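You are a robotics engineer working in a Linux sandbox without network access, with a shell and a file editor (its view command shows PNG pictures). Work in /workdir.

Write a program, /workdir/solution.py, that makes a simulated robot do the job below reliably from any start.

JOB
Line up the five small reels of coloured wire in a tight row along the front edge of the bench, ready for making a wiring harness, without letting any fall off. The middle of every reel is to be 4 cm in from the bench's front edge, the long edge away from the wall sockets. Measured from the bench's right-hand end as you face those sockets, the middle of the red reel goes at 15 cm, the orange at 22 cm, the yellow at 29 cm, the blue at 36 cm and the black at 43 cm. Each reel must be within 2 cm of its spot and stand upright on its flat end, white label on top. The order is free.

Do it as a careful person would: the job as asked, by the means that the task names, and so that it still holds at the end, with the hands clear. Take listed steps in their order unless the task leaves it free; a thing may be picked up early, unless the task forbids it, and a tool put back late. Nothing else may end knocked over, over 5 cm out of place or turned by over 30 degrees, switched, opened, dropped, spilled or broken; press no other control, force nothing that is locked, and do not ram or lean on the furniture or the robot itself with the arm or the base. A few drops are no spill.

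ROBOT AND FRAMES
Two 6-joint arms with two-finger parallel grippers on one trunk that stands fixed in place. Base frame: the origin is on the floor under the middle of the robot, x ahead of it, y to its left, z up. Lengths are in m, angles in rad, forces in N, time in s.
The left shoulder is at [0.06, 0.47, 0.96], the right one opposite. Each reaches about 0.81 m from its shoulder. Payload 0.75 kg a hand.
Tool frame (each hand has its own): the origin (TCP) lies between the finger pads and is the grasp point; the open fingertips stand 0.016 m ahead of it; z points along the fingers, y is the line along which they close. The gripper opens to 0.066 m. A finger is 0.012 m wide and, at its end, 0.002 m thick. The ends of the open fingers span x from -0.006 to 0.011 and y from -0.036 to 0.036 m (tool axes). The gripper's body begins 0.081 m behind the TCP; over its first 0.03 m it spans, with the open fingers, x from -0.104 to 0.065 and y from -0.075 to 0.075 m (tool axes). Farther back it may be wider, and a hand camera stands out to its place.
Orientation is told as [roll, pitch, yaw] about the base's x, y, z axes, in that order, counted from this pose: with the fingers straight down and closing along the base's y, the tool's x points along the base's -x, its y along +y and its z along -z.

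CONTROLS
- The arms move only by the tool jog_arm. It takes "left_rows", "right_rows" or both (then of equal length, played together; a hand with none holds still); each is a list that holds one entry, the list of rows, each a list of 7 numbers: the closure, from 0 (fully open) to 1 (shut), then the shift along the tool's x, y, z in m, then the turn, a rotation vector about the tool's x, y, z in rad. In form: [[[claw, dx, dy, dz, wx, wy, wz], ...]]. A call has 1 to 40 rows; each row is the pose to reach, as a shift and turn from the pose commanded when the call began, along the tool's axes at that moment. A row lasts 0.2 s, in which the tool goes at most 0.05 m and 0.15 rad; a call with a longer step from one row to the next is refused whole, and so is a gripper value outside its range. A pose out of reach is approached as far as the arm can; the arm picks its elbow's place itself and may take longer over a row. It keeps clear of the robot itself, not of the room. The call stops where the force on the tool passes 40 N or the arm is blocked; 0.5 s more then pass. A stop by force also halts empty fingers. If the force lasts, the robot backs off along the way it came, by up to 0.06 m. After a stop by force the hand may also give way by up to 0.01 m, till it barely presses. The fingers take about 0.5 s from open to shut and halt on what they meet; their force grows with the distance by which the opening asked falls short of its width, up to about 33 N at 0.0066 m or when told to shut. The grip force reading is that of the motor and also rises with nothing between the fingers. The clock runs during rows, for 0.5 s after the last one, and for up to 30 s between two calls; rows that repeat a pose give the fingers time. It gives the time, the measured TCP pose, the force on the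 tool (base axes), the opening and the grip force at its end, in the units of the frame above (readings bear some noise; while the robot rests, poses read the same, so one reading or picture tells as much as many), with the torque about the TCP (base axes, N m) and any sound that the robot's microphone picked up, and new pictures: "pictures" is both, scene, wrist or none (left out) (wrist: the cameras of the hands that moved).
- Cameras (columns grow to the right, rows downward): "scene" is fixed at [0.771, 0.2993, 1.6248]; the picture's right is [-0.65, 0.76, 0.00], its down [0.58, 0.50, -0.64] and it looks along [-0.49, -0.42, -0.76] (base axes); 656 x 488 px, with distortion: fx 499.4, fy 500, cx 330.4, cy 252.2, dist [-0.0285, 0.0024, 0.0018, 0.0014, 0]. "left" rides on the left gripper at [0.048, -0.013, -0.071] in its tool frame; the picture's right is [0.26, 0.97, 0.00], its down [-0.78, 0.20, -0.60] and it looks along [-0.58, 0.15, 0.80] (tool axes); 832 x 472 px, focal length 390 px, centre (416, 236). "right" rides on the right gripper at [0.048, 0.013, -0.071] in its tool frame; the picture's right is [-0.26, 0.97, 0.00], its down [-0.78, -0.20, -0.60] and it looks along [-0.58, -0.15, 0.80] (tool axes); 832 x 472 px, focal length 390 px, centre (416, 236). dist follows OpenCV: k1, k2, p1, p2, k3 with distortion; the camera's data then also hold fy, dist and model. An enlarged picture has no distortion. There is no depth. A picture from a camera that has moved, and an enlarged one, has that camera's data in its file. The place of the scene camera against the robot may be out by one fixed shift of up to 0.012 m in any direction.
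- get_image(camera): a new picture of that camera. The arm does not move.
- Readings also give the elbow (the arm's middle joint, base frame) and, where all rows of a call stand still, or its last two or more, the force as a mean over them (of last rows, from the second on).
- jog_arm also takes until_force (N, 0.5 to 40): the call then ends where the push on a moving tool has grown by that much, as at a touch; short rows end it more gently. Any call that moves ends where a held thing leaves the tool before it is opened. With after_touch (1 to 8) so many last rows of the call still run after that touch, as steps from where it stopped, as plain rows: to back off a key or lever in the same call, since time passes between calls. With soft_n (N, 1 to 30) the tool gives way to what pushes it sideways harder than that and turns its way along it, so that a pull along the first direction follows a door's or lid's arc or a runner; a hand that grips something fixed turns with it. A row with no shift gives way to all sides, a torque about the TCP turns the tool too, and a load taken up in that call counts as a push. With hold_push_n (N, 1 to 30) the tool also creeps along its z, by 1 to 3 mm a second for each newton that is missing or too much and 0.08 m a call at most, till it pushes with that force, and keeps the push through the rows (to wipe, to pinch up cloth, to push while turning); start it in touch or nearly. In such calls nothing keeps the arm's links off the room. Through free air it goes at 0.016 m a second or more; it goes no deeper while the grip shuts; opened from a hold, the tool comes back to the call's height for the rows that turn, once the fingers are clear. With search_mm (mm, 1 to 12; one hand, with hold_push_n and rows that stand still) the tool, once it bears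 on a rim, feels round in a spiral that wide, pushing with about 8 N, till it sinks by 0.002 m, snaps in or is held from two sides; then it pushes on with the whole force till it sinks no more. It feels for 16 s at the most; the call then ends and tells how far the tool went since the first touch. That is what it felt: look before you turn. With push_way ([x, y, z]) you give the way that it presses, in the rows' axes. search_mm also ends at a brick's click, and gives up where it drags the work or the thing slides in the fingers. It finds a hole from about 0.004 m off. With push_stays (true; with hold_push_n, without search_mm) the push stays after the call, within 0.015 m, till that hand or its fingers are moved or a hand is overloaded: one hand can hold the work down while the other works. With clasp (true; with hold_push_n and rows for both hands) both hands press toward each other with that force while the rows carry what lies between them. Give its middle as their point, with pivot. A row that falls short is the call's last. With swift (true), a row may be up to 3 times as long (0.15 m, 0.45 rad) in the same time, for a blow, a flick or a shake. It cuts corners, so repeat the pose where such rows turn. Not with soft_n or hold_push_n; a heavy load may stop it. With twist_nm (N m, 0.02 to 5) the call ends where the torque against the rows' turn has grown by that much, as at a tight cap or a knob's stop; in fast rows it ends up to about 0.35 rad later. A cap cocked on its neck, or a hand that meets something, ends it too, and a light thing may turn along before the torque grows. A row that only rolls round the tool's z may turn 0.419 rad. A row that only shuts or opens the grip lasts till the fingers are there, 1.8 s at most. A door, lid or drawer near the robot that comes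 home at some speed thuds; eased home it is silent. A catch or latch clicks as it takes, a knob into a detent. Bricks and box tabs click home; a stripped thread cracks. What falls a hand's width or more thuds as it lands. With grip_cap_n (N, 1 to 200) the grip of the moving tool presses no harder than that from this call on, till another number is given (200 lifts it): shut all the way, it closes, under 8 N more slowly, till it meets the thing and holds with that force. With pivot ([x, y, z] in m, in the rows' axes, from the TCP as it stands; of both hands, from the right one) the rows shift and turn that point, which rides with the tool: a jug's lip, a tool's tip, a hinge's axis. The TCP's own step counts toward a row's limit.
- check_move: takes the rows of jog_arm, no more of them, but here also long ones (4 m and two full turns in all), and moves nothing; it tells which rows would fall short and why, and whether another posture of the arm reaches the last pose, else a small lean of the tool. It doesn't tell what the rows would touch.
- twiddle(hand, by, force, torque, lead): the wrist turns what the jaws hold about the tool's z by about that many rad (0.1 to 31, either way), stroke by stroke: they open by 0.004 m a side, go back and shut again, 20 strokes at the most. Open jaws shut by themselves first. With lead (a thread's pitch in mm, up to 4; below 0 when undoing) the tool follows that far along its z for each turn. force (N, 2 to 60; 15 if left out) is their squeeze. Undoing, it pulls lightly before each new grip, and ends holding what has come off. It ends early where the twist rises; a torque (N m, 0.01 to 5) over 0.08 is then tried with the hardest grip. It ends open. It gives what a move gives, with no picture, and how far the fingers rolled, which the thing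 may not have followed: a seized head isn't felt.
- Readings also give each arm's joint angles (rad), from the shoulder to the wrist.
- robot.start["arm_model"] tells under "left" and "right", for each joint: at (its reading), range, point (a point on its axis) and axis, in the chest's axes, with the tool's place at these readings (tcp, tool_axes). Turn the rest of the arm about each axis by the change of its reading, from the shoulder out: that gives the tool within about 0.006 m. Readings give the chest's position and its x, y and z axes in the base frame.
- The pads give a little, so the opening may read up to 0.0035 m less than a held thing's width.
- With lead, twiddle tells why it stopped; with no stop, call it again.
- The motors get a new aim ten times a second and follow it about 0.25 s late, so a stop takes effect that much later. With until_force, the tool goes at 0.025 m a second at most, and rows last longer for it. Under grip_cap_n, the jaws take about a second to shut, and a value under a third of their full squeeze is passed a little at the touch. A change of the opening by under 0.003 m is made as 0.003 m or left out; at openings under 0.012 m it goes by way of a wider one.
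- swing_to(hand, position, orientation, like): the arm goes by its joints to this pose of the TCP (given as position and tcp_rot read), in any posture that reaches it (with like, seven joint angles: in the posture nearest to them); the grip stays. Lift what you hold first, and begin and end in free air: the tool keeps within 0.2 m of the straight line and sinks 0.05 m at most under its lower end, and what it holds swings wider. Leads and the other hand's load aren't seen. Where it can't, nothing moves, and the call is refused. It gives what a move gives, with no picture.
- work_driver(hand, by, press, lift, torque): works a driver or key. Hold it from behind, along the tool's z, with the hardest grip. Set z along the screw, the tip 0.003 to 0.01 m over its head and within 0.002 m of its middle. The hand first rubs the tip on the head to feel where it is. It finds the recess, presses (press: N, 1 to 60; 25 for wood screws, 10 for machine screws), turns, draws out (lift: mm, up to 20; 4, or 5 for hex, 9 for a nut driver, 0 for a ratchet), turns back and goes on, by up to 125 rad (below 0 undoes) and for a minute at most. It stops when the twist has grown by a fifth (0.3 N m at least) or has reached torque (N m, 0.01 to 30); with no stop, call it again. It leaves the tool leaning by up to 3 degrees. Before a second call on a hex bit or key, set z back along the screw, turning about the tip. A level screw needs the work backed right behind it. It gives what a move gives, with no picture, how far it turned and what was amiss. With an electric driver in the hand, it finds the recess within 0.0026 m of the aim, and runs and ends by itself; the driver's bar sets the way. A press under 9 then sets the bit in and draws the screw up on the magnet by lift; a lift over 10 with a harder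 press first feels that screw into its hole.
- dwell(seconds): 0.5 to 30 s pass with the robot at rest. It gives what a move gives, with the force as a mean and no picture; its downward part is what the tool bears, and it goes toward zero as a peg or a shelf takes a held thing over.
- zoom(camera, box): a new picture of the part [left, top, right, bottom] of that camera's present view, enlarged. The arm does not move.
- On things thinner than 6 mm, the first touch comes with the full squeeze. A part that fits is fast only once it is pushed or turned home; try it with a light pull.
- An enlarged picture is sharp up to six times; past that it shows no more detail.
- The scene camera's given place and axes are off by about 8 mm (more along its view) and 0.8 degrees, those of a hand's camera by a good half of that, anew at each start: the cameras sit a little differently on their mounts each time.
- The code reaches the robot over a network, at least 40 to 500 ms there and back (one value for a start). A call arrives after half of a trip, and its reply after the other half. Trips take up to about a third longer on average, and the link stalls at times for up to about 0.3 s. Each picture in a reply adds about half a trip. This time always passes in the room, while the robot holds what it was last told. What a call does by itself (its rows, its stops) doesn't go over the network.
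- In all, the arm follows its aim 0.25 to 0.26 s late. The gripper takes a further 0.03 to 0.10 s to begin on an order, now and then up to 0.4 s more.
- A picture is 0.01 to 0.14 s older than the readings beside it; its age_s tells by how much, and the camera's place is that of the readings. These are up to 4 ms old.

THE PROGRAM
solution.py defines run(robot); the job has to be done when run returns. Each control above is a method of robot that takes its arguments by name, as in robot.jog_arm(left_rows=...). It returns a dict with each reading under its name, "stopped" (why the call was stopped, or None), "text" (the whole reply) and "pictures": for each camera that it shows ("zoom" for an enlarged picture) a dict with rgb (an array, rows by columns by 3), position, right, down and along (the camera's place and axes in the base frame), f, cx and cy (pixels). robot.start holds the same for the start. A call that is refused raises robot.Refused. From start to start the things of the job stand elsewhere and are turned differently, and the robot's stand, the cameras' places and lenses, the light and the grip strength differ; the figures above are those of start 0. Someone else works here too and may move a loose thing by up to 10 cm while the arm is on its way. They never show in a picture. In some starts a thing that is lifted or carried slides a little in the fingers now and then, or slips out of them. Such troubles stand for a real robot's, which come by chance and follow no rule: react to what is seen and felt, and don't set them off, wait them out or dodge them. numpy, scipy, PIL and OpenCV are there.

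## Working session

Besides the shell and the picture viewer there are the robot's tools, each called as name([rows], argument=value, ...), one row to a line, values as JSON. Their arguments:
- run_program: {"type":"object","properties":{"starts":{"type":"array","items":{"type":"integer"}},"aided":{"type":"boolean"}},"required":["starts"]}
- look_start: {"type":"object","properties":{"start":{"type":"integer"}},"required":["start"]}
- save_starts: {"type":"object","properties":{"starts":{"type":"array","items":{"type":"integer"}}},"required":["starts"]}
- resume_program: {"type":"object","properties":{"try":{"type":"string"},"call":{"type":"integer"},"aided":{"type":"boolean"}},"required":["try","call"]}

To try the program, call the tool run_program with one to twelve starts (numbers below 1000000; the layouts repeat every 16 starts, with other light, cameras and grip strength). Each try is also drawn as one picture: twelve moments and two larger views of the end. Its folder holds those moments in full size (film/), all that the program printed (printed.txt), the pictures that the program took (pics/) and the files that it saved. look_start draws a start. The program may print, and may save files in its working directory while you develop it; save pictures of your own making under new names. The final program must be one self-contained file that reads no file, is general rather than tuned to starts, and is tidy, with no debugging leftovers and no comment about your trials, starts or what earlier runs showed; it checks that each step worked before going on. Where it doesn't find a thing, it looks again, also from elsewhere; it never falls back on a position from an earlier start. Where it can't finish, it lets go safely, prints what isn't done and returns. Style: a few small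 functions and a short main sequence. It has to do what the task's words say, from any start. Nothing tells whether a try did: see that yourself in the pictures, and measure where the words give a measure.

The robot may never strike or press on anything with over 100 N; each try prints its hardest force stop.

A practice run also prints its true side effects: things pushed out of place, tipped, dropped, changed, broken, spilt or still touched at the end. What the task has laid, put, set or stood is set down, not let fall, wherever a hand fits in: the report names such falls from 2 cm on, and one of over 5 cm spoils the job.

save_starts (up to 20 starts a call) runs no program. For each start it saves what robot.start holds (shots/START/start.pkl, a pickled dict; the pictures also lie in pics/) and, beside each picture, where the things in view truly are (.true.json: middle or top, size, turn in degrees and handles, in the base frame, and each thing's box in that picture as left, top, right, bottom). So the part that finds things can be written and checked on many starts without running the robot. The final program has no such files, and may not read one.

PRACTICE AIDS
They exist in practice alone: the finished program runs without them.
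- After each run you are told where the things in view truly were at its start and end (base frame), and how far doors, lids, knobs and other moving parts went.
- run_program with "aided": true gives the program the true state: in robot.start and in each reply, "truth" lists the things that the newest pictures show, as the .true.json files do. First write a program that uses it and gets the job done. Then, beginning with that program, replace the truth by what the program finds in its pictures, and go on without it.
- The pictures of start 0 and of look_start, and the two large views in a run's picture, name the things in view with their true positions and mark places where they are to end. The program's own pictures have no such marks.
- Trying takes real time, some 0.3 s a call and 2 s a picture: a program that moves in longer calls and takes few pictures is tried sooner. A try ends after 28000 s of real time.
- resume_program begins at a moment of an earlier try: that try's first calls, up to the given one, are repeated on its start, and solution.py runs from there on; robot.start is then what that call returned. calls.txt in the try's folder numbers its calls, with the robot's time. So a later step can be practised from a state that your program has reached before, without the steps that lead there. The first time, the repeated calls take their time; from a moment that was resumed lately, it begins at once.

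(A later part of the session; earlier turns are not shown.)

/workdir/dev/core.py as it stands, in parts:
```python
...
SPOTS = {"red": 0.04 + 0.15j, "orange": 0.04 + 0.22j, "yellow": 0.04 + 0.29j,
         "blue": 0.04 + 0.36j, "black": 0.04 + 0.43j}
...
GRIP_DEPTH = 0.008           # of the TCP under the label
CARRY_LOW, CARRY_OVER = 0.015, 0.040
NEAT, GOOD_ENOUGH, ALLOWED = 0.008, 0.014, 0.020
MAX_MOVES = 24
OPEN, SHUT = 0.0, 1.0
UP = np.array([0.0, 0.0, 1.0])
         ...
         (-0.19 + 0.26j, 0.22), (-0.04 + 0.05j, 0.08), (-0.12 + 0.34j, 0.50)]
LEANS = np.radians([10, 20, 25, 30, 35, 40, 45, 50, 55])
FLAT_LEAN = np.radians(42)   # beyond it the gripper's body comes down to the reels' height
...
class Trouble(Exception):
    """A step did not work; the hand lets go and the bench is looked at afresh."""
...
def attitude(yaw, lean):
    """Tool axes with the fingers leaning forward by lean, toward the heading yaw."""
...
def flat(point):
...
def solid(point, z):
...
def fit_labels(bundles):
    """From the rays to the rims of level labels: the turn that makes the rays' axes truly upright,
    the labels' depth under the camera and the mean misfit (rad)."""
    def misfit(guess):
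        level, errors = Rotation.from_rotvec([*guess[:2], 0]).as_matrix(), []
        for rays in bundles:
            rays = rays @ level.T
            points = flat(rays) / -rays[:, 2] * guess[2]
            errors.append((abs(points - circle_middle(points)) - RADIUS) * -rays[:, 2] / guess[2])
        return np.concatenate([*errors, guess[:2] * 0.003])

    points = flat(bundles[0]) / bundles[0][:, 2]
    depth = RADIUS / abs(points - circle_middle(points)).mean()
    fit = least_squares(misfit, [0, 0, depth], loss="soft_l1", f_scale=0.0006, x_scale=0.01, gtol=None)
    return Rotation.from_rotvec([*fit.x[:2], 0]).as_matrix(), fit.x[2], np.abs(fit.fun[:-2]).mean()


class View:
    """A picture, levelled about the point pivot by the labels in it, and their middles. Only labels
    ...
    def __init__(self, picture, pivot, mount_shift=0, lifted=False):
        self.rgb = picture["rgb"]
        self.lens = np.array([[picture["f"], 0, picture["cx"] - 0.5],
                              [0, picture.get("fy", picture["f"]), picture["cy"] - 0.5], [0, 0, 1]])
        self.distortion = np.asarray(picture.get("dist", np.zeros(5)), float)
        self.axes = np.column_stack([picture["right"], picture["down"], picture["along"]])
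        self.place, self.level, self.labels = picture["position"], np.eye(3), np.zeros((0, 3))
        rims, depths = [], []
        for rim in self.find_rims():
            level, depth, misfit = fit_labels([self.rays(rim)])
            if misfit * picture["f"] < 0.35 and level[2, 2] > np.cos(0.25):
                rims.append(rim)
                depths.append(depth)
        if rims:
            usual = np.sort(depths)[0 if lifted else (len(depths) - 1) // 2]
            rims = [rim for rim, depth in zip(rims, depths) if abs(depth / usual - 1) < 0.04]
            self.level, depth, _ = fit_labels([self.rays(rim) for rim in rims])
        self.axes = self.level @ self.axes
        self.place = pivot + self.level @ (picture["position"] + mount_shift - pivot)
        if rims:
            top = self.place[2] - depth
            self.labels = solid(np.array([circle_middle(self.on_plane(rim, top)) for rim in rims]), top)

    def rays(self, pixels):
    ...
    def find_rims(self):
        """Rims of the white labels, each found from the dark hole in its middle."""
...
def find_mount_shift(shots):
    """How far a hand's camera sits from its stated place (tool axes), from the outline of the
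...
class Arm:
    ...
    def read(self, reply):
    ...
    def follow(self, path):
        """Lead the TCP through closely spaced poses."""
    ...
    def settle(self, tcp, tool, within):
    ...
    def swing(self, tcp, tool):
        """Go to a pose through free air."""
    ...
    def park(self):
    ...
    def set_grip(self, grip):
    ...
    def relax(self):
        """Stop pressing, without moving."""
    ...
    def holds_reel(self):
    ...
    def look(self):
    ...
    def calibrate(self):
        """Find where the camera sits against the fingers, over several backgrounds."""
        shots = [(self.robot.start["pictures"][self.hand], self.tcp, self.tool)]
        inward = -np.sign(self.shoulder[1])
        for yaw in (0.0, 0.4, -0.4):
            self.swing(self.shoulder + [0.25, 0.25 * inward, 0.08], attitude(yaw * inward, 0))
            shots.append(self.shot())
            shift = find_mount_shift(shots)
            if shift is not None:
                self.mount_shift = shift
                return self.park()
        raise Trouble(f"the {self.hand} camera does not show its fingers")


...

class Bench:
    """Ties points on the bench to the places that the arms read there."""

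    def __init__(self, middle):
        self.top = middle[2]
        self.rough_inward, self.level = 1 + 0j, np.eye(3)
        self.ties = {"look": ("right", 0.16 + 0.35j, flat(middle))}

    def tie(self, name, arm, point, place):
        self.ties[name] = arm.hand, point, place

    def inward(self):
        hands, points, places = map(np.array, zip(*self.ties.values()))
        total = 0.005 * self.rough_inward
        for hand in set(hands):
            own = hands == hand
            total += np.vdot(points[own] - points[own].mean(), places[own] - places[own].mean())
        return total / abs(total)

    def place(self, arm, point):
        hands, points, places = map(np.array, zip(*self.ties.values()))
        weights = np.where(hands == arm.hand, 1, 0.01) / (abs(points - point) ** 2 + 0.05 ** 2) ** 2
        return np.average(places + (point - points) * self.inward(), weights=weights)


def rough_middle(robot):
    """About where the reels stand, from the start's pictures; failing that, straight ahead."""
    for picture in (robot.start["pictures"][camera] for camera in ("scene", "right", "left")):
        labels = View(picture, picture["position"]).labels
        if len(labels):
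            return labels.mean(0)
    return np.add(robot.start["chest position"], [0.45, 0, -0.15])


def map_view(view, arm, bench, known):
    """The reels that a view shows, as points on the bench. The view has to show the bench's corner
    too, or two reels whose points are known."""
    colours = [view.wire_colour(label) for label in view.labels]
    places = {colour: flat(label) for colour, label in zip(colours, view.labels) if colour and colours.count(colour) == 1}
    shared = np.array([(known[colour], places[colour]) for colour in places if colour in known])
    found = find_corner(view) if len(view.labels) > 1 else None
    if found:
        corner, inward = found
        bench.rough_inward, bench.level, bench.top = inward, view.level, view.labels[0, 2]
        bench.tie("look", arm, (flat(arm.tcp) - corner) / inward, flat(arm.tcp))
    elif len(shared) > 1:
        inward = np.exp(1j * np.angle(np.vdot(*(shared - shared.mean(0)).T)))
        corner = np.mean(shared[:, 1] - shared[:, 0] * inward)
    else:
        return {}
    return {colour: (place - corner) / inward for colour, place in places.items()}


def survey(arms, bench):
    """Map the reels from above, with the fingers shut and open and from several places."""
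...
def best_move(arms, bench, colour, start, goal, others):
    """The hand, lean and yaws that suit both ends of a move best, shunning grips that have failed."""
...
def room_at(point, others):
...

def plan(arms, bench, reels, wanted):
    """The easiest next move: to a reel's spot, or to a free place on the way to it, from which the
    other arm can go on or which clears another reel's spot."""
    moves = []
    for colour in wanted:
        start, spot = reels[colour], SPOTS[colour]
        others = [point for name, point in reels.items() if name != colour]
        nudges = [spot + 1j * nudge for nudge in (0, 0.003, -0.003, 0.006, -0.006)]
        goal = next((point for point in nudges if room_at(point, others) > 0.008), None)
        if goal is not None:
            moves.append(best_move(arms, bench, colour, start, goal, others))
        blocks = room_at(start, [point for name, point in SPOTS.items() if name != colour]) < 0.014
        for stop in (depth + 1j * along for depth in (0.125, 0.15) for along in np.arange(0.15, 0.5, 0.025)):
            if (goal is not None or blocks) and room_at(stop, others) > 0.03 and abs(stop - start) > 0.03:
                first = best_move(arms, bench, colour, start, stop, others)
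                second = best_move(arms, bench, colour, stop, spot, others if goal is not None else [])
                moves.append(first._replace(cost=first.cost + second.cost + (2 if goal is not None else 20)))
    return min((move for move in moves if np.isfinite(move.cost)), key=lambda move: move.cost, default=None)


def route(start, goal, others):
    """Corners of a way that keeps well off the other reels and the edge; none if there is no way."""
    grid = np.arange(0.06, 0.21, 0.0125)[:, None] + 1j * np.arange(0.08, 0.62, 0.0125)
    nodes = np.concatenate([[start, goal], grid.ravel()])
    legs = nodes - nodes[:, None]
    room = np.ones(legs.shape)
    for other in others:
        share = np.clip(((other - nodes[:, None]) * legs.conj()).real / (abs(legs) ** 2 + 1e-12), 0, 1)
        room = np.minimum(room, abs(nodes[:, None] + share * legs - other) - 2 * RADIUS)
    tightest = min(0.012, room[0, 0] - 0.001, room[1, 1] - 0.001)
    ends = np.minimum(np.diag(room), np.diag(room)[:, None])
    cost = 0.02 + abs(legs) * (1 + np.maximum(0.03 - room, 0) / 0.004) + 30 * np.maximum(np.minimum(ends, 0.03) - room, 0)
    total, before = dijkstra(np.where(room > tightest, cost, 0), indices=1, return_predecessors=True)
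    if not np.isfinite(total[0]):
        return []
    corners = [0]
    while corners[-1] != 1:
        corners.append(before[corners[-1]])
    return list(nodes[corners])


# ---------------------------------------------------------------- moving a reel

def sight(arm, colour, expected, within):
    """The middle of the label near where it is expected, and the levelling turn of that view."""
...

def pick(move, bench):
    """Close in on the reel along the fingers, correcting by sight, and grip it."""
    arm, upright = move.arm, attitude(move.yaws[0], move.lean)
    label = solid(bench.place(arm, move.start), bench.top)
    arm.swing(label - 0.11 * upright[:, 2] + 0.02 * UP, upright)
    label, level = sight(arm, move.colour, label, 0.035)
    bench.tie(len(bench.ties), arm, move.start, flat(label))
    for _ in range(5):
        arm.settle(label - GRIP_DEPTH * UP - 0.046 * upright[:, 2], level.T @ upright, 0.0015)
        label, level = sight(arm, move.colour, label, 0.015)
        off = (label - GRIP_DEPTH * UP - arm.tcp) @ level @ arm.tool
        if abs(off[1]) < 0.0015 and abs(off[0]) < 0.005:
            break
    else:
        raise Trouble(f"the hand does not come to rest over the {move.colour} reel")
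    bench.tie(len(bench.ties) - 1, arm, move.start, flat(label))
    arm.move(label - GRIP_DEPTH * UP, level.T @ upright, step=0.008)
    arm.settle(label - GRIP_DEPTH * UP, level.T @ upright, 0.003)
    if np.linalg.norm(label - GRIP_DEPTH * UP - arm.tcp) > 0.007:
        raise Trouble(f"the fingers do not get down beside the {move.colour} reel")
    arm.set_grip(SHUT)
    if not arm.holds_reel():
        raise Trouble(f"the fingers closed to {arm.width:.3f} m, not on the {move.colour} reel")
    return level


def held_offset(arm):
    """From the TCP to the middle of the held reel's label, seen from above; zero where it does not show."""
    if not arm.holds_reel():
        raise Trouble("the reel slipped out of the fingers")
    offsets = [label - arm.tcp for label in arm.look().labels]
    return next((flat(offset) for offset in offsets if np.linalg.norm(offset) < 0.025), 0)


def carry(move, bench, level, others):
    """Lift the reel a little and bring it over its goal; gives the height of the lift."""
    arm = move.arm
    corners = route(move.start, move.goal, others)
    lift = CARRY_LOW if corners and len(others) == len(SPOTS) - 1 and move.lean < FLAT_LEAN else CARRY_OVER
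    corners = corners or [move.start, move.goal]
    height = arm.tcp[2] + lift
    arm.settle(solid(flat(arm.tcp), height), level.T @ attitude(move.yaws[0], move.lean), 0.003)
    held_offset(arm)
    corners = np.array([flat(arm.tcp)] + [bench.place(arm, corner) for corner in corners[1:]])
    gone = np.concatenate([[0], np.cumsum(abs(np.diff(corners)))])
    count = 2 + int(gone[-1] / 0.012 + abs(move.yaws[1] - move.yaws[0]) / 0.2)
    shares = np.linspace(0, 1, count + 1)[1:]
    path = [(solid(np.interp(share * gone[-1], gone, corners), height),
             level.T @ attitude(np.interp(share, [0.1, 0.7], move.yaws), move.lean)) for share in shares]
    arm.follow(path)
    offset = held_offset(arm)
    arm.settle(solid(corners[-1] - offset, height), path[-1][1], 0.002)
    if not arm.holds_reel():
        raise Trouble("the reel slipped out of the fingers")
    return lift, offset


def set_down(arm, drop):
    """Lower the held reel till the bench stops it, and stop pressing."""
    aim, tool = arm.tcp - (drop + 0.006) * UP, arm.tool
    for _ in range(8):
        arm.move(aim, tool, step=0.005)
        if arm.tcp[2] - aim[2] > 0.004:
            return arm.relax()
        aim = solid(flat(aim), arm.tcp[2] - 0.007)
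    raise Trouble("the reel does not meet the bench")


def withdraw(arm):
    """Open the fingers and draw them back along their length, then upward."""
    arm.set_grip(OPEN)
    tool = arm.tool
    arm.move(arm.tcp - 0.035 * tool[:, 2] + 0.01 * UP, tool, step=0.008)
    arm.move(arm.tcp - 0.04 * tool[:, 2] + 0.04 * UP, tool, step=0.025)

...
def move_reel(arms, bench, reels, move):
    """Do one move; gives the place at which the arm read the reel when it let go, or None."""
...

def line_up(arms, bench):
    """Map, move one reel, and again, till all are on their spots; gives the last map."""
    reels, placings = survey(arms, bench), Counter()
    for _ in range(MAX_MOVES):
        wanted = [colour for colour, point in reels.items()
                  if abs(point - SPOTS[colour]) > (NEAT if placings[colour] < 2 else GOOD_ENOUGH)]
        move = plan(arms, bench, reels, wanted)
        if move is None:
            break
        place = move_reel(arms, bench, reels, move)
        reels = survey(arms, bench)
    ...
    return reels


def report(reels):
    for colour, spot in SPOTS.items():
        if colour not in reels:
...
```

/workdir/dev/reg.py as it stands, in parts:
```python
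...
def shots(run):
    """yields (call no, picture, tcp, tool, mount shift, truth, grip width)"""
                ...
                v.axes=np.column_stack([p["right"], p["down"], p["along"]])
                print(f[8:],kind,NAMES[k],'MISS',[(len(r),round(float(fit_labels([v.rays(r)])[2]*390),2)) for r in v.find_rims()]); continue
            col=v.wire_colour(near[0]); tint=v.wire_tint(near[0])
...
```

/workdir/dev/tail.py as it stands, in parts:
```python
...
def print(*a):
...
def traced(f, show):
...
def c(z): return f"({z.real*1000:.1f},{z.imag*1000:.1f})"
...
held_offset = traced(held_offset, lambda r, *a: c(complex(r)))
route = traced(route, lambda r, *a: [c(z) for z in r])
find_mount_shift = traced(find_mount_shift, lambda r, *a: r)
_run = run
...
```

```bash
cd /workdir/dev; python - <<'E'
s=open('core.py').read()
def rep(a,b):
    global s
    assert s.count(a)==1,(s.count(a),a)
    s=s.replace(a,b)
a=s.index('class Bench');b=s.index('def rough_middle')
s=s[:a]+'''class Bench:
    """Ties points on the bench to the places that the arms read there."""

    def __init__(self, middle):
        self.top = middle[2]
        self.rough_inward, self.level = 1 + 0j, np.eye(3)
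        self.rough_tie = "right", 0.16 + 0.35j, flat(middle)
        self.ties = {}

    def all_ties(self):
        return map(np.array, zip(self.rough_tie, *((*key, place) for key, place in self.ties.items())))

    def inward(self):
        hands, points, places = self.all_ties()
        total = 0.005 * self.rough_inward
        for hand in set(hands):
            own = hands == hand
            total += np.vdot(points[own] - points[own].mean(), places[own] - places[own].mean())
        return total / abs(total)

    def place(self, arm, point):
        hands, points, places = self.all_ties()
        weights = np.where(hands == arm.hand, 1, 0.01) / (abs(points - point) ** 2 + 0.05 ** 2) ** 2
        return np.average(places + (point - points) * self.inward(), weights=weights)


'''+s[b:]
rep('''bench.tie("look", arm, (flat(arm.tcp) - corner) / inward, flat(arm.tcp))''','''bench.rough_tie = arm.hand, (flat(arm.tcp) - corner) / inward, flat(arm.tcp)''')
a=s.index('def pick');b=s.index('def held_offset')
s=s[:a]+'''def hover(move, bench, upright):
    """Close in on the reel along the fingers, correcting by sight; gives the last sight of it."""
    arm = move.arm
    expected = solid(bench.place(arm, move.start), bench.top)
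    arm.swing(expected - 0.11 * upright[:, 2] + 0.02 * UP, upright)
    label, level = sight(arm, move.colour, expected, 0.045)
    bench.ties[arm.hand, move.start] = flat(label)
    if abs(flat(label - expected)) > 0.018:
        raise Trouble(f"the {move.colour} reel is not quite where it was mapped")
    for _ in range(4):
        arm.settle(label - GRIP_DEPTH * UP - 0.046 * upright[:, 2], level.T @ upright, 0.002)
        label, level = sight(arm, move.colour, label, 0.012)
        off = (label - GRIP_DEPTH * UP - arm.tcp) @ level @ arm.tool
        if abs(off[1]) < 0.003 and abs(off[0]) < 0.007:
            bench.ties[arm.hand, move.start] = flat(label)
            return label, level
    raise Trouble(f"the hand does not come to rest over the {move.colour} reel")


def pick(move, bench):
    """Grip the reel by its flanges; gives the turn that levels the hand."""
    arm, upright = move.arm, attitude(move.yaws[0], move.lean)
    label, level = hover(move, bench, upright)
    tcp = label - GRIP_DEPTH * UP
    arm.move(tcp, level.T @ upright, step=0.008)
    arm.settle(tcp, level.T @ upright, 0.003)
    if np.linalg.norm(tcp - arm.tcp) > 0.007:
        raise Trouble(f"the fingers do not get down beside the {move.colour} reel")
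    arm.set_grip(SHUT)
    if not arm.holds_reel():
        raise Trouble(f"the fingers closed to {arm.width:.3f} m, not on the {move.colour} reel")
    return level


'''+s[b:]
a=s.index('def line_up');b=s.index('def report')
s=s[:a]+'''def misplaced(reels, placings):
    """The reels that are off their spots, and those that crowd the spots of these."""
    off = [colour for colour, point in reels.items()
           if abs(point - SPOTS[colour]) > (NEAT if placings[colour] < 2 else GOOD_ENOUGH)]
    return [colour for colour, point in reels.items()
            if colour in off or room_at(point, [SPOTS[other] for other in off]) < 0.007]


def line_up(arms, bench):
    """Map, move one reel, and again, till all are on their spots; gives the last map."""
    reels, placings = survey(arms, bench), Counter()
    for _ in range(MAX_MOVES):
        move = plan(arms, bench, reels, misplaced(reels, placings))
        if move is None:
            break
        place = move_reel(arms, bench, reels, move)
        reels = survey(arms, bench)
        point = reels.get(move.colour, np.inf)
        if place is not None and abs(point - move.goal) < ALLOWED:
            bench.ties[move.arm.hand, point] = place
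            placings[move.colour] += abs(move.goal - SPOTS[move.colour]) < NEAT
        elif abs(point - move.start) > 0.005:
            bench.ties.pop((move.arm.hand, move.start), None)
    return reels


'''+s[b:]
rep("(0, 0.003, -0.003, 0.006, -0.006)","(0, 0.002, -0.002, 0.004, -0.004)")
rep("goal = next((point for point in nudges if room_at(point, others) > 0.008), None)",
    "goal = max(nudges, key=lambda point: min(room_at(point, others), 0.011))\n        free = room_at(goal, others) > 0.006")
rep("        if goal is not None:\n","        if free:\n")
rep("if (goal is not None or blocks)","if (free or blocks)")
rep("others if goal is not None else []","others if free else []")
rep("(2 if goal is not None else 20)","(2 if free else 20)")
rep('''            shift = find_mount_shift(shots)
            if shift is not None:
                self.mount_shift = shift
                return self.park()
        raise Trouble(f"the {self.hand} camera does not show its fingers")
''','''            shift = find_mount_shift(shots)
            if shift is not None:
                self.mount_shift = shift
                break
        self.park()
''')
open('core.py','w').write(s)
E
cat > test_far.py <<'E'

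_line_up = line_up
def line_up(arms, bench):
    reels = survey(arms, bench)
    for colour, goal in (("black", 0.262 + 0.35j), ("red", 0.245 + 0.235j)):
      for _ in range(3):
        others = [p for n, p in reels.items() if n != colour]
        move = best_move(arms, bench, colour, reels[colour], goal, others)
        print("plan cost TEST", move.cost, colour, move.arm.hand, np.degrees(move.lean), np.degrees(move.yaws))
        ok = move_reel(arms, bench, reels, move)
        reels = survey(arms, bench)
        if ok is not None: break
    bench.ties.clear()
    return _line_up(arms, bench)
E
cat core.py tail.py test_far.py > ../solution.py; python -c "import core"
```

```text
(no output)
```

run_program(starts=[0,8,9,33], aided=true)

```text
start 0: the program ran to its end; ended at 328 s after 230 calls; force stops 0; side effects: none; picture: runs/011_start0/film.png
truly, at the start (base frame, m): wire reel middle [0.52, -0.113, 0.815], turned -74.0 degrees; electronics bench middle [0.773, 0.55, 0.4], turned -90.0 degrees; wire reel middle [0.51, 0.11, 0.815], turned -90.0 degrees; wire reel middle [0.503, -0.201, 0.815], turned -21.0 degrees; wire reel middle [0.48, 0.22, 0.815], turned -90.0 degrees; wire reel middle [0.52, 0.0, 0.815], turned -90.0 degrees; meter probe middle [0.622, 0.112, 0.805], turned -90.0 degrees; probe lead middle [0.622, 0.255, 0.815]; meter probe middle [0.652, 0.112, 0.805], turned -90.0 degrees; multimeter dial middle [0.677, 0.25, 0.839], turned to 0.0 degrees (shut 0.0, open 120.0); probe lead middle [0.693, 0.151, 0.809]; multimeter middle [0.689, 0.25, 0.82], turned -90.0 degrees; lithium cell middle [0.68, 0.02, 0.812], turned -90.0 degrees; lithium cell middle [0.68, -0.014, 0.812], turned -90.0 degrees
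truly, at the end (base frame, m): wire reel middle [0.392, -0.196, 0.815], turned -72.0 degrees; electronics bench middle [0.773, 0.55, 0.4], turned -90.0 degrees; wire reel middle [0.392, -0.13, 0.815], turned -62.0 degrees; wire reel middle [0.391, -0.06, 0.815], turned 10.0 degrees; wire reel middle [0.389, 0.008, 0.815], turned -114.0 degrees; wire reel middle [0.388, 0.079, 0.815], turned -77.0 degrees; probe lead middle [0.622, 0.255, 0.815]
truly, parts that move: multimeter dial turns from 0 (shut) to 120 (open) degrees: 0 at the start, 0 to 0 on the way, 0 at the end; charge button slides from 0 (shut) to 3 (open) mm: -0 at the start, -0 to -0 on the way, -0 at the end; first sprung contact slides from 0 (shut) to 3 (open) mm: -0 at the start, -0 to -0 on the way, -0 at the end; second sprung contact slides from 0 (shut) to 3 (open) mm: -0 at the start, -0 to -0 on the way, -0 at the end; test motor disc turns from 0 (shut) to 360 (open) degrees: -0 at the start, -0 to -0 on the way, -0 at the end
the black reel is not where it was
the black reel is not where it was
the black reel is not where it was

start 8: the program ran to its end; ended at 864 s after 594 calls; force stops 0; side effects: none; picture: runs/011_start8/film.png
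truly, at the start (base frame, m): wire reel middle [0.502, -0.132, 0.815], turned 75.0 degrees; electronics bench middle [0.773, 0.55, 0.4], turned -90.0 degrees; wire reel middle [0.51, 0.11, 0.815], turned -90.0 degrees; wire reel middle [0.528, -0.237, 0.815], turned -56.0 degrees; wire reel middle [0.48, 0.22, 0.815], turned -90.0 degrees; wire reel middle [0.52, 0.0, 0.815], turned -90.0 degrees; meter probe middle [0.622, 0.112, 0.805], turned -90.0 degrees; probe lead middle [0.622, 0.255, 0.815]; meter probe middle [0.652, 0.112, 0.805], turned -90.0 degrees; multimeter dial middle [0.677, 0.25, 0.839], turned to 0.0 degrees (shut 0.0, open 120.0); lithium cell middle [0.68, 0.02, 0.812], turned -90.0 degrees; probe lead middle [0.693, 0.151, 0.809]; lithium cell middle [0.68, -0.014, 0.812], turned -90.0 degrees; cell tray middle [0.68, -0.015, 0.805], turned -90.0 degrees; multimeter middle [0.689, 0.25, 0.82], turned -90.0 degrees; sponge middle [0.665, -0.195, 0.816]
truly, at the end (base frame, m): wire reel middle [0.392, -0.201, 0.815], turned 78.0 degrees; electronics bench middle [0.773, 0.55, 0.4], turned -90.0 degrees; wire reel middle [0.392, -0.131, 0.815], turned -82.0 degrees; wire reel middle [0.39, -0.053, 0.815], turned -21.0 degrees; wire reel middle [0.387, 0.01, 0.815], turned -107.0 degrees; wire reel middle [0.619, 0.007, 0.82], turned -93.0 degrees; probe lead middle [0.622, 0.255, 0.815]
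truly, parts that move: multimeter dial turns from 0 (shut) to 120 (open) degrees: 0 at the start, 0 to 0 on the way, 0 at the end; test motor disc turns from 0 (shut) to 360 (open) degrees: -0 at the start, -0 to -0 on the way, -0 at the end; charge button slides from 0 (shut) to 3 (open) mm: -0 at the start, -0 to -0 on the way, -0 at the end; second sprung contact slides from 0 (shut) to 3 (open) mm: -0 at the start, -0 to -0 on the way, -0 at the end; first sprung contact slides from 0 (shut) to 3 (open) mm: -0 at the start, -0 to -0 on the way, -0 at the end
the black reel is not quite where it was mapped
the blue reel is not where it was
NOT DONE: the black reel was not seen standing on the bench

start 9: the program ran to its end; ended at 467 s after 298 calls; force stops 0; side effects: none; picture: runs/011_start9/film.png
truly, at the start (base frame, m): wire reel middle [0.504, -0.124, 0.815], turned 129.0 degrees; electronics bench middle [0.773, 0.55, 0.4], turned -90.0 degrees; wire reel middle [0.51, 0.11, 0.815], turned -90.0 degrees; wire reel middle [0.502, -0.209, 0.815], turned -171.0 degrees; wire reel middle [0.48, 0.22, 0.815], turned -90.0 degrees; wire reel middle [0.52, 0.0, 0.815], turned -90.0 degrees; meter probe middle [0.622, 0.112, 0.805], turned -90.0 degrees; meter probe middle [0.652, 0.112, 0.805], turned -90.0 degrees; probe lead middle [0.622, 0.255, 0.815]; lithium cell middle [0.68, 0.02, 0.812], turned -90.0 degrees; multimeter dial middle [0.677, 0.25, 0.839], turned to 0.0 degrees (shut 0.0, open 120.0); board brush middle [0.67, -0.115, 0.817], turned -10.0 degrees; lithium cell middle [0.68, -0.014, 0.812], turned -90.0 degrees; probe lead middle [0.693, 0.151, 0.809]; sponge middle [0.665, -0.195, 0.816]; cell tray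 middle [0.68, -0.015, 0.805], turned -90.0 degrees
truly, at the end (base frame, m): wire reel middle [0.39, -0.199, 0.815], turned 120.0 degrees; electronics bench middle [0.773, 0.55, 0.4], turned -90.0 degrees; wire reel middle [0.389, -0.131, 0.815], turned -82.0 degrees; wire reel middle [0.39, -0.059, 0.815], turned -149.0 degrees; wire reel middle [0.389, 0.011, 0.815], turned -114.0 degrees; wire reel middle [0.393, 0.079, 0.815], turned -87.0 degrees; probe lead middle [0.622, 0.255, 0.815]
truly, parts that move: multimeter dial turns from 0 (shut) to 120 (open) degrees: 0 at the start, 0 to 0 on the way, 0 at the end; charge button slides from 0 (shut) to 3 (open) mm: -0 at the start, -0 to -0 on the way, -0 at the end; first sprung contact slides from 0 (shut) to 3 (open) mm: -0 at the start, -0 to -0 on the way, -0 at the end; second sprung contact slides from 0 (shut) to 3 (open) mm: -0 at the start, -0 to -0 on the way, -0 at the end; test motor disc turns from 0 (shut) to 360 (open) degrees: -0 at the start, -0 to -0 on the way, -0 at the end
the black reel is not where it was
the black reel is not where it was
the black reel is not where it was

start 33: the program ran to its end; ended at 388 s after 240 calls; force stops 0; side effects: none; picture: runs/011_start33/film.png
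truly, at the start (base frame, m): wire reel middle [0.499, -0.108, 0.815], turned -79.0 degrees; electronics bench middle [0.773, 0.55, 0.4], turned -90.0 degrees; wire reel middle [0.51, 0.11, 0.815], turned -90.0 degrees; wire reel middle [0.495, -0.197, 0.815], turned 66.0 degrees; wire reel middle [0.48, 0.22, 0.815], turned -90.0 degrees; wire reel middle [0.52, 0.0, 0.815], turned -90.0 degrees; meter probe middle [0.622, 0.112, 0.805], turned -90.0 degrees
truly, at the end (base frame, m): wire reel middle [0.395, -0.2, 0.815], turned -78.0 degrees; electronics bench middle [0.773, 0.55, 0.4], turned -90.0 degrees; wire reel middle [0.388, -0.131, 0.815], turned -90.0 degrees; wire reel middle [0.39, -0.061, 0.815], turned 85.0 degrees; wire reel middle [0.387, 0.008, 0.815], turned -113.0 degrees; wire reel middle [0.386, 0.08, 0.815], turned -96.0 degrees
truly, parts that move: multimeter dial turns from 0 (shut) to 120 (open) degrees: 0 at the start, 0 to 0 on the way, 0 at the end; test motor disc turns from 0 (shut) to 360 (open) degrees: -0 at the start, -0 to -0 on the way, -0 at the end; charge button slides from 0 (shut) to 3 (open) mm: -0 at the start, -0 to -0 on the way, -0 at the end; second sprung contact slides from 0 (shut) to 3 (open) mm: -0 at the start, -0 to -0 on the way, -0 at the end; first sprung contact slides from 0 (shut) to 3 (open) mm: -0 at the start, -0 to -0 on the way, -0 at the end
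the black reel is not quite where it was mapped
the black reel is not where it was
the black reel is not where it was
the blue reel is not quite where it was mapped
the orange reel is not where it was
```

```bash
cd /workdir/dev; grep -h -E "^plan|^sight|^the|^route" ../runs/011_start0/log.txt | head -24 | cut -c1-140; python reg.py ../runs/011* | grep -v " ok "; grep -h "^plan" ../runs/011_start{8,9,33}/log.txt | grep -E "TEST|lean [45]" | cut -c1-120
```

```text
plan cost TEST 59.59231484774798 black right 55.0 [25.2509 20.1742]
sight [0.5241 0.0007 0.8297] diff [ 0.8924  3.3125 -1.0603] level [-0.431  -1.1381  0.    ]
the black reel is not where it was
plan cost TEST 62.25915222140813 black right 55.0 [25.4208 20.38  ]
sight [0.5242 0.0007 0.8297] diff [ 0.1509 -0.2955  0.0607] level [-0.4679 -1.0743  0.    ]
the black reel is not where it was
plan cost TEST 67.03032287114077 black left 55.0 [-15.3101 -20.0789]
sight [0.5283 0.0078 0.8317] diff [4.2395 7.1029 1.4788] level [ 2.0717 -0.0521  0.    ]
the black reel is not where it was
plan cost TEST 2.4627663867782674 red right 29.999999999999996 [37.5385 33.5033]
sight [ 0.5231 -0.1152  0.829 ] diff [-2.0857 -2.7909 -1.9672] level [ 0.2206 -1.1436  0.    ]
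sight [ 0.5231 -0.1147  0.8295] diff [-0.04    0.5142  0.4392] level [ 0.2944 -1.1266  0.    ]
route ['(170.6,235.9)', '(245.0,235.0)']
plan cost 0.7 blue left (130.4,570.2) -> (40.0,360.0) lean 10 yaws [-30.7856 -54.2851]
sight [0.4832 0.222  0.8294] diff [ 0.9346  3.5765 -0.7234] level [ 0.0187 -0.9742  0.    ]
sight [0.4826 0.2211 0.83  ] diff [-0.6014 -0.8177  0.5639] level [ 0.0034 -1.0027  0.    ]
route ['(130.4,570.2)', '(72.5,492.5)', '(40.0,360.0)']
plan cost 0.7 yellow right (153.7,148.1) -> (40.0,290.0) lean 10 yaws [30.7223 60.8015]
sight [ 0.5051 -0.2025  0.8295] diff [-1.1846  2.2401 -0.1947] level [-0.0313 -1.2838  0.    ]
sight [ 0.505  -0.2023  0.8297] diff [-0.0617  0.2132  0.2189] level [ 0.0554 -1.2397  0.    ]
route ['(153.7,148.1)', '(60.0,267.5)', '(40.0,290.0)']
plan cost 2.3 red right (246.0,237.8) -> (40.0,150.0) lean 30 yaws [33.6781 38.9559]
sight [ 0.5978 -0.1139  0.8291] diff [ 0.792  -1.8322  0.0077] level [ 0.1495 -1.3118  0.    ]
sight [ 0.5975 -0.1137  0.8293] diff [-0.3112  0.2121  0.2375] level [ 0.1688 -1.1694  0.    ]
011_start0/pics/019_right.png near black MISS [(67, 0.45)]
011_start0/pics/036_right.png near black MISS [(68, 0.48)]
011_start0/pics/056_left.png near black MISS [(66, 0.4)]
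011_start0/pics/254_right.png held orange MISS [(61, 0.23), (72, 0.17), (50, 0.14)]
011_start33/pics/027_left.png far  black MISS [(60, 0.13), (72, 0.13)]
011_start33/pics/030_left.png near black MISS [(64, 0.44)]
011_start33/pics/047_left.png near black MISS [(63, 0.57)]
011_start33/pics/069_right.png held red MISS [(63, 0.43)]
011_start33/pics/119_right.png held yellow MISS [(71, 0.19), (72, 0.17), (72, 0.17)]
011_start33/pics/222_left.png near orange MISS []
011_start8/pics/017_left.png far  black MISS [(72, 0.14), (72, 0.2), (51, 0.29), (50, 0.31)]
011_start8/pics/028_left.png far  black MISS [(72, 0.12), (61, 0.17)]
011_start8/pics/043_left.png held black MISS []
011_start8/pics/045_left.png held black MISS []
011_start8/pics/211_left.png held blue MISS [(66, 0.2), (72, 0.32), (72, 0.24)]
011_start9/pics/043_right.png near black MISS [(69, 0.37)]
011_start9/pics/063_right.png near black MISS [(70, 0.4)]
011_start9/pics/136_right.png held yellow MISS [(70, 0.2), (72, 0.28), (72, 0.19)]
plan cost TEST 43.93314719956465 black left 55.0 [-14.6879  -9.3911]
plan cost TEST 61.2323807412654 black left 50.0 [-12.6925 -17.6762]
plan cost TEST 3.5627036127931433 red right 29.999999999999996 [37.8583 34.286 ]
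plan cost TEST 43.699048181535936 black right 55.0 [14.8623 19.7254]
plan cost TEST 43.880262549259406 black right 55.0 [39.2704 19.6822]
plan cost TEST 51.08774956543622 black right 55.0 [39.1865 19.6593]
plan cost TEST 2.2561941853918266 red right 29.999999999999996 [47.0623 32.8023]
plan cost TEST 11.65664083255285 black left 40.0 [-44.7522 -39.3036]
plan cost TEST 67.77305990524503 black left 55.0 [-14.2271 -18.957 ]
plan cost TEST 65.79242223442292 black left 50.0 [-13.6334 -18.3997]
plan cost TEST 4.198731181971567 red right 35.0 [40.542  34.8977]
```

```bash
cd /workdir/dev; python - <<'E'
from reg import *
tiles=[]
want=['011_start0/pics/019_right','011_start33/pics/047_left','011_start9/pics/043_right','011_start8/pics/043_left','011_start33/pics/027_left','011_start8/pics/028_left']
for run in ('../runs/011_start0','../runs/011_start33','../runs/011_start9','../runs/011_start8'):
    for f,p,tcp,tool,sh,T,w in shots(run):
        if any(x in f for x in want):
            v=View(p,tcp,tool@sh); v.axes=np.column_stack([p["right"], p["down"], p["along"]]); v.place=p['position']
            im=cv2.resize(p['rgb'][:250,240:600],None,fx=1.7,fy=1.7)
            for r in v.find_rims():
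                lv,d,m=fit_labels([v.rays(r)]); print(f,len(r),round(d,4),round(m*390,2),np.degrees(Rotation.from_matrix(lv).as_rotvec()).round(1),v.rays(r)[:,2].max().round(2))
                for q in r: cv2.circle(im,tuple(((q+.5-[240,0])*1.7).astype(int)),1,(0,255,0),-1)
            tiles.append(im)
cv2.imwrite('/tmp/t.png',np.vstack([np.hstack(tiles[:3]),np.hstack(tiles[3:])])[...,::-1])
E
```

```text
../runs/011_start0/pics/019_right.png 67 0.0175 0.45 [-0.5 -1.   0. ] -0.13
../runs/011_start33/pics/027_left.png 60 0.0734 0.13 [ 1.5 -2.2  0. ] -0.37
../runs/011_start33/pics/027_left.png 72 0.0737 0.13 [ 1.5 -2.1  0. ] -0.37
../runs/011_start33/pics/047_left.png 63 0.0304 0.57 [ 1.5 -2.2  0. ] -0.24
../runs/011_start9/pics/043_right.png 69 0.0221 0.37 [-1.7  0.4  0. ] -0.13
../runs/011_start8/pics/028_left.png 72 0.0983 0.12 [-2.1 -1.5  0. ] -0.44
../runs/011_start8/pics/028_left.png 61 0.0983 0.17 [-2.1 -1.5  0. ] -0.46
```

View /tmp/t.png

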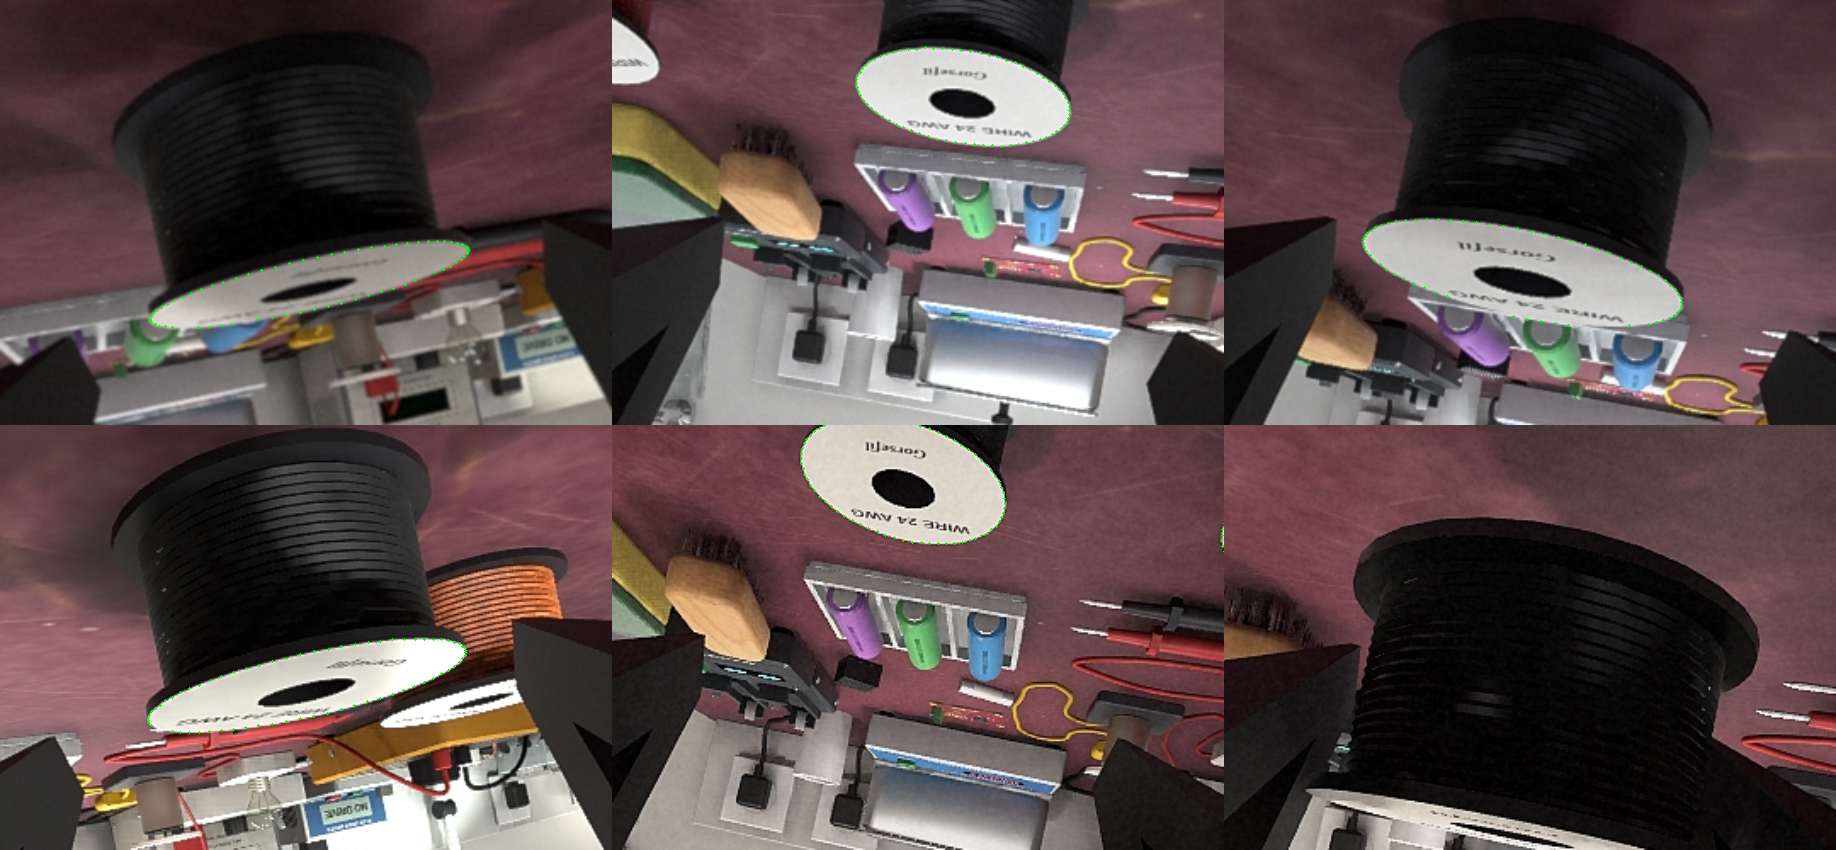

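```bash
cd /workdir/dev; python - <<'E'
s=open('core.py').read()
def rep(a,b):
    global s
    assert s.count(a)==1,(s.count(a),a)
    s=s.replace(a,b)
rep('''    """From the rays to the rims of level labels: the turn that makes the rays' axes truly upright,
    the labels' depth under the camera and the mean misfit (rad)."""''','''    """From the rays to the rims of level labels: the turn that makes the rays' axes truly upright,
    and the labels' depth under the camera."""''')
rep(", fit.x[2], np.abs(fit.fun[:-2]).mean()",", fit.x[2]")
rep('''            level, depth, misfit = fit_labels([self.rays(rim)])
            if misfit * picture["f"] < 0.35 and level[2, 2] > np.cos(0.25):''','''            level, depth = fit_labels([self.rays(rim)])
            if level[2, 2] > np.cos(0.25):''')
rep("self.level, depth, _ = fit_labels","self.level, depth = fit_labels")
a=s.index('def plan');b=s.index('def route');c=s.index('# ---------------------------------------------------------------- moving a reel')
route=s[b:c].rstrip()+'\n\n\n'
s=s[:a]+route+'''def moves_of(arms, bench, reels, colour):
    """The moves that bring a reel on: to its spot, or to a free stop from which the other arm can
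    go on or which clears another reel's spot."""
    start, spot = reels[colour], SPOTS[colour]
    others = [point for name, point in reels.items() if name != colour]
    goal = max(spot + 0.002j * np.array([0, 1, -1, 2, -2]), key=lambda point: min(room_at(point, others), 0.011))
    free = room_at(goal, others) > 0.006
    if not free and room_at(start, [point for name, point in SPOTS.items() if name != colour]) > 0.014:
        return
    hindrance = 20 if not free else 0 if route(start, goal, others) else 10
    if free:
        move = best_move(arms, bench, colour, start, goal, others)
        yield move._replace(cost=move.cost + hindrance)
    for stop in STOPS:
        if room_at(stop, others) > 0.03 and abs(stop - start) > 0.03:
            first = best_move(arms, bench, colour, start, stop, others)
            second = best_move(arms, bench, colour, stop, spot, others if free else [])
            yield first._replace(cost=first.cost + second.cost + hindrance + 2)


def plan(arms, bench, reels, wanted):
    """The easiest next move of one of the wanted reels, or None."""
    moves = [move for colour in wanted for move in moves_of(arms, bench, reels, colour) if np.isfinite(move.cost)]
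    return min(moves, key=lambda move: move.cost, default=None)


'''+s[c:]
rep("LEANS = np.radians(","STOPS = [depth + 1j * along for depth in (0.125, 0.15) for along in np.arange(0.15, 0.5, 0.025)]\nLEANS = np.radians(")
a=s.index('def carry');b=s.index('def misplaced')
s=s[:a]+'''def carry(move, bench, level, others):
    """Lift the reel a little and bring it over its goal, round the other reels where they are all
    known and leave a way, else over them; gives the reel's offset in the fingers."""
    arm, corners = move.arm, route(move.start, move.goal, others)
    low = corners and len(others) == len(SPOTS) - 1 and move.lean < FLAT_LEAN
    height = arm.tcp[2] + (CARRY_LOW if low else CARRY_OVER)
    arm.settle(solid(flat(arm.tcp), height), level.T @ attitude(move.yaws[0], move.lean), 0.003)
    check_hold(arm)
    corners = np.array([flat(arm.tcp)] + [bench.place(arm, corner) for corner in corners[1:] or [move.goal]])
    gone = np.concatenate([[0], np.cumsum(abs(np.diff(corners)))])
    count = 2 + int(gone[-1] / 0.012 + abs(move.yaws[1] - move.yaws[0]) / 0.2)
    path = [(solid(np.interp(share * gone[-1], gone, corners), height),
             level.T @ attitude(np.interp(share, [0.1, 0.7], move.yaws), move.lean))
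            for share in np.linspace(0, 1, count + 1)[1:]]
    arm.follow(path)
    check_hold(arm)
    offset = held_offset(arm)
    arm.settle(solid(corners[-1] - offset, height), path[-1][1], 0.002)
    check_hold(arm)
    return offset


def set_down(arm, height):
    """Lower the held reel till the bench stops it, with the TCP at about this height, and stop pressing."""
    aim, tool = solid(flat(arm.tcp), min(height, arm.tcp[2]) - 0.006), arm.tool
    for _ in range(5):
        arm.move(aim, tool, step=0.005)
        if arm.tcp[2] > height + 0.02:
            raise Trouble("the reel meets something above the bench")
        if arm.tcp[2] - aim[2] > 0.004:
            return arm.relax()
        aim = solid(flat(aim), arm.tcp[2] - 0.007)
    raise Trouble("the reel does not meet the bench")


def withdraw(arm):
    """Open the fingers and draw them back along their length, then upward."""
    arm.set_grip(OPEN)
    tool = arm.tool
    arm.move(arm.tcp - 0.035 * tool[:, 2] + 0.01 * UP, tool, step=0.008)
    arm.move(arm.tcp - 0.04 * tool[:, 2] + 0.04 * UP, tool, step=0.025)


def recover(move, bench):
    """Set down a reel that is still held, where it came from if it is high up, and get the hand clear."""
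    arm, height = move.arm, bench.top - GRIP_DEPTH
    for _ in range(4):
        try:
            if arm.holds_reel():
                if arm.tcp[2] > height + 0.025:
                    for place in (flat(arm.tcp), bench.place(arm, move.start)):
                        arm.move(solid(place, height + CARRY_OVER), arm.tool)
                set_down(arm, height)
            if arm.tcp[2] < bench.top + 0.06:
                withdraw(arm)
            return
        except Trouble as trouble:
            print(trouble)
    if arm.tcp[2] < height + 0.02:
        withdraw(arm)
    raise Trouble(f"the {arm.hand} arm keeps being stopped")


def move_reel(arms, bench, reels, move):
    """Do one move; gives the place at which the arm read the reel when it let go, or None."""
    others = [point for colour, point in reels.items() if colour != move.colour]
    for arm in arms.values():
        if arm is not move.arm:
            arm.park()
    try:
        level = pick(move, bench)
        height = move.arm.tcp[2]
        offset = carry(move, bench, level, others)
        set_down(move.arm, height)
        place = flat(move.arm.tcp) + offset
        withdraw(move.arm)
        return place
    except Trouble as trouble:
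        print(trouble)
        move.arm.failures[move.colour, move.lean] += 1
        recover(move, bench)
        return None


'''+s[b:]
a=s.index('def held_offset');b=s.index('def carry')
s=s[:a]+'''def check_hold(arm):
    if not arm.holds_reel():
        raise Trouble("the reel slipped out of the fingers")


def held_offset(arm):
    """From the TCP to the middle of the held reel's label, seen from above; zero where it does not show."""
    offsets = [label - arm.tcp for label in arm.look().labels]
    return next((flat(offset) for offset in offsets if np.linalg.norm(offset) < 0.025), 0)


'''+s[b:]
open('core.py','w').write(s)
t=open('tail.py').read()
t=t.replace("route = traced(route, lambda r, *a: [c(z) for z in r])\n","")
open('tail.py','w').write(t)
t=open('reg.py').read()
t=t.replace("round(float(fit_labels([v.rays(r)])[2]*390),2)","round(float(fit_labels([v.rays(r)])[1]),3)")
open('reg.py','w').write(t)
E
python reg.py ../runs/011* ../runs/010_start1[0-4] | grep -v " ok "; python reg2.py ../runs/010* ../runs/011* | grep -v "no corner" | tail -30
```

```text
011_start0/pics/254_right.png held orange MISS [(61, 0.033), (72, 0.048), (50, 0.048)]
011_start33/pics/027_left.png far  black MISS [(60, 0.073), (72, 0.074)]
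011_start33/pics/119_right.png held yellow MISS [(71, 0.057), (72, 0.073), (72, 0.074)]
011_start33/pics/222_left.png near orange MISS []
011_start8/pics/017_left.png far  black MISS [(72, 0.081), (72, 0.081), (51, 0.083), (50, 0.081)]
011_start8/pics/028_left.png far  black MISS [(72, 0.098), (61, 0.098)]
011_start8/pics/043_left.png held black MISS []
011_start8/pics/045_left.png held black MISS []
011_start8/pics/211_left.png held blue MISS [(66, 0.06), (72, 0.101), (72, 0.1)]
011_start9/pics/136_right.png held yellow MISS [(70, 0.052), (72, 0.066), (72, 0.066)]
010_start10/pics/034_right.png held yellow MISS [(70, 0.058), (72, 0.074), (72, 0.074), (54, 0.074)]
010_start11/pics/033_right.png held yellow MISS [(68, 0.05), (72, 0.067), (72, 0.067)]
010_start12/pics/131_right.png held yellow MISS [(62, 0.051), (72, 0.07), (52, 0.07)]
010_start12/pics/258_right.png held orange MISS [(64, 0.06), (54, 0.078), (56, 0.075)]
010_start13/pics/027_left.png held blue MISS [(69, 0.062), (70, 0.075), (72, 0.075)]
010_start14/pics/018_left.png near blue MISS []
010_start14/pics/045_right.png held yellow MISS [(70, 0.052), (72, 0.066), (72, 0.066)]
010_start17/pics/136_right.png red None (0.6-0.9j) 5 0.8291 None
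011_start8/pics/529_right.png red None (0.3-1.1j) 4 0.829 None
011_start8/pics/531_right.png red None (0.3-1j) 3 0.829 None
011_start8/pics/584_right.png red None (0.3-0.9j) 4 0.8291 None
011_start8/pics/586_right.png red None (0.4-0.9j) 3 0.829 None
011_start8/pics/641_right.png red None (0.4-0.7j) 4 0.8287 None
011_start8/pics/643_right.png red None (0.4-0.9j) 4 0.8289 None
1058 (0.66-0.39j) 0.4 0.66 3.3 [  6  61  99 133 119  78] 0.1375569648319675 0.18928790092468262
```

```bash
cd /workdir/dev; sed -i 's/0.262 + 0.35j/0.248 + 0.35j/; s/, ("red", 0.245 + 0.235j)):/,):/' test_far.py; cat core.py tail.py test_far.py > ../solution.py
```

```text
(no output)
```

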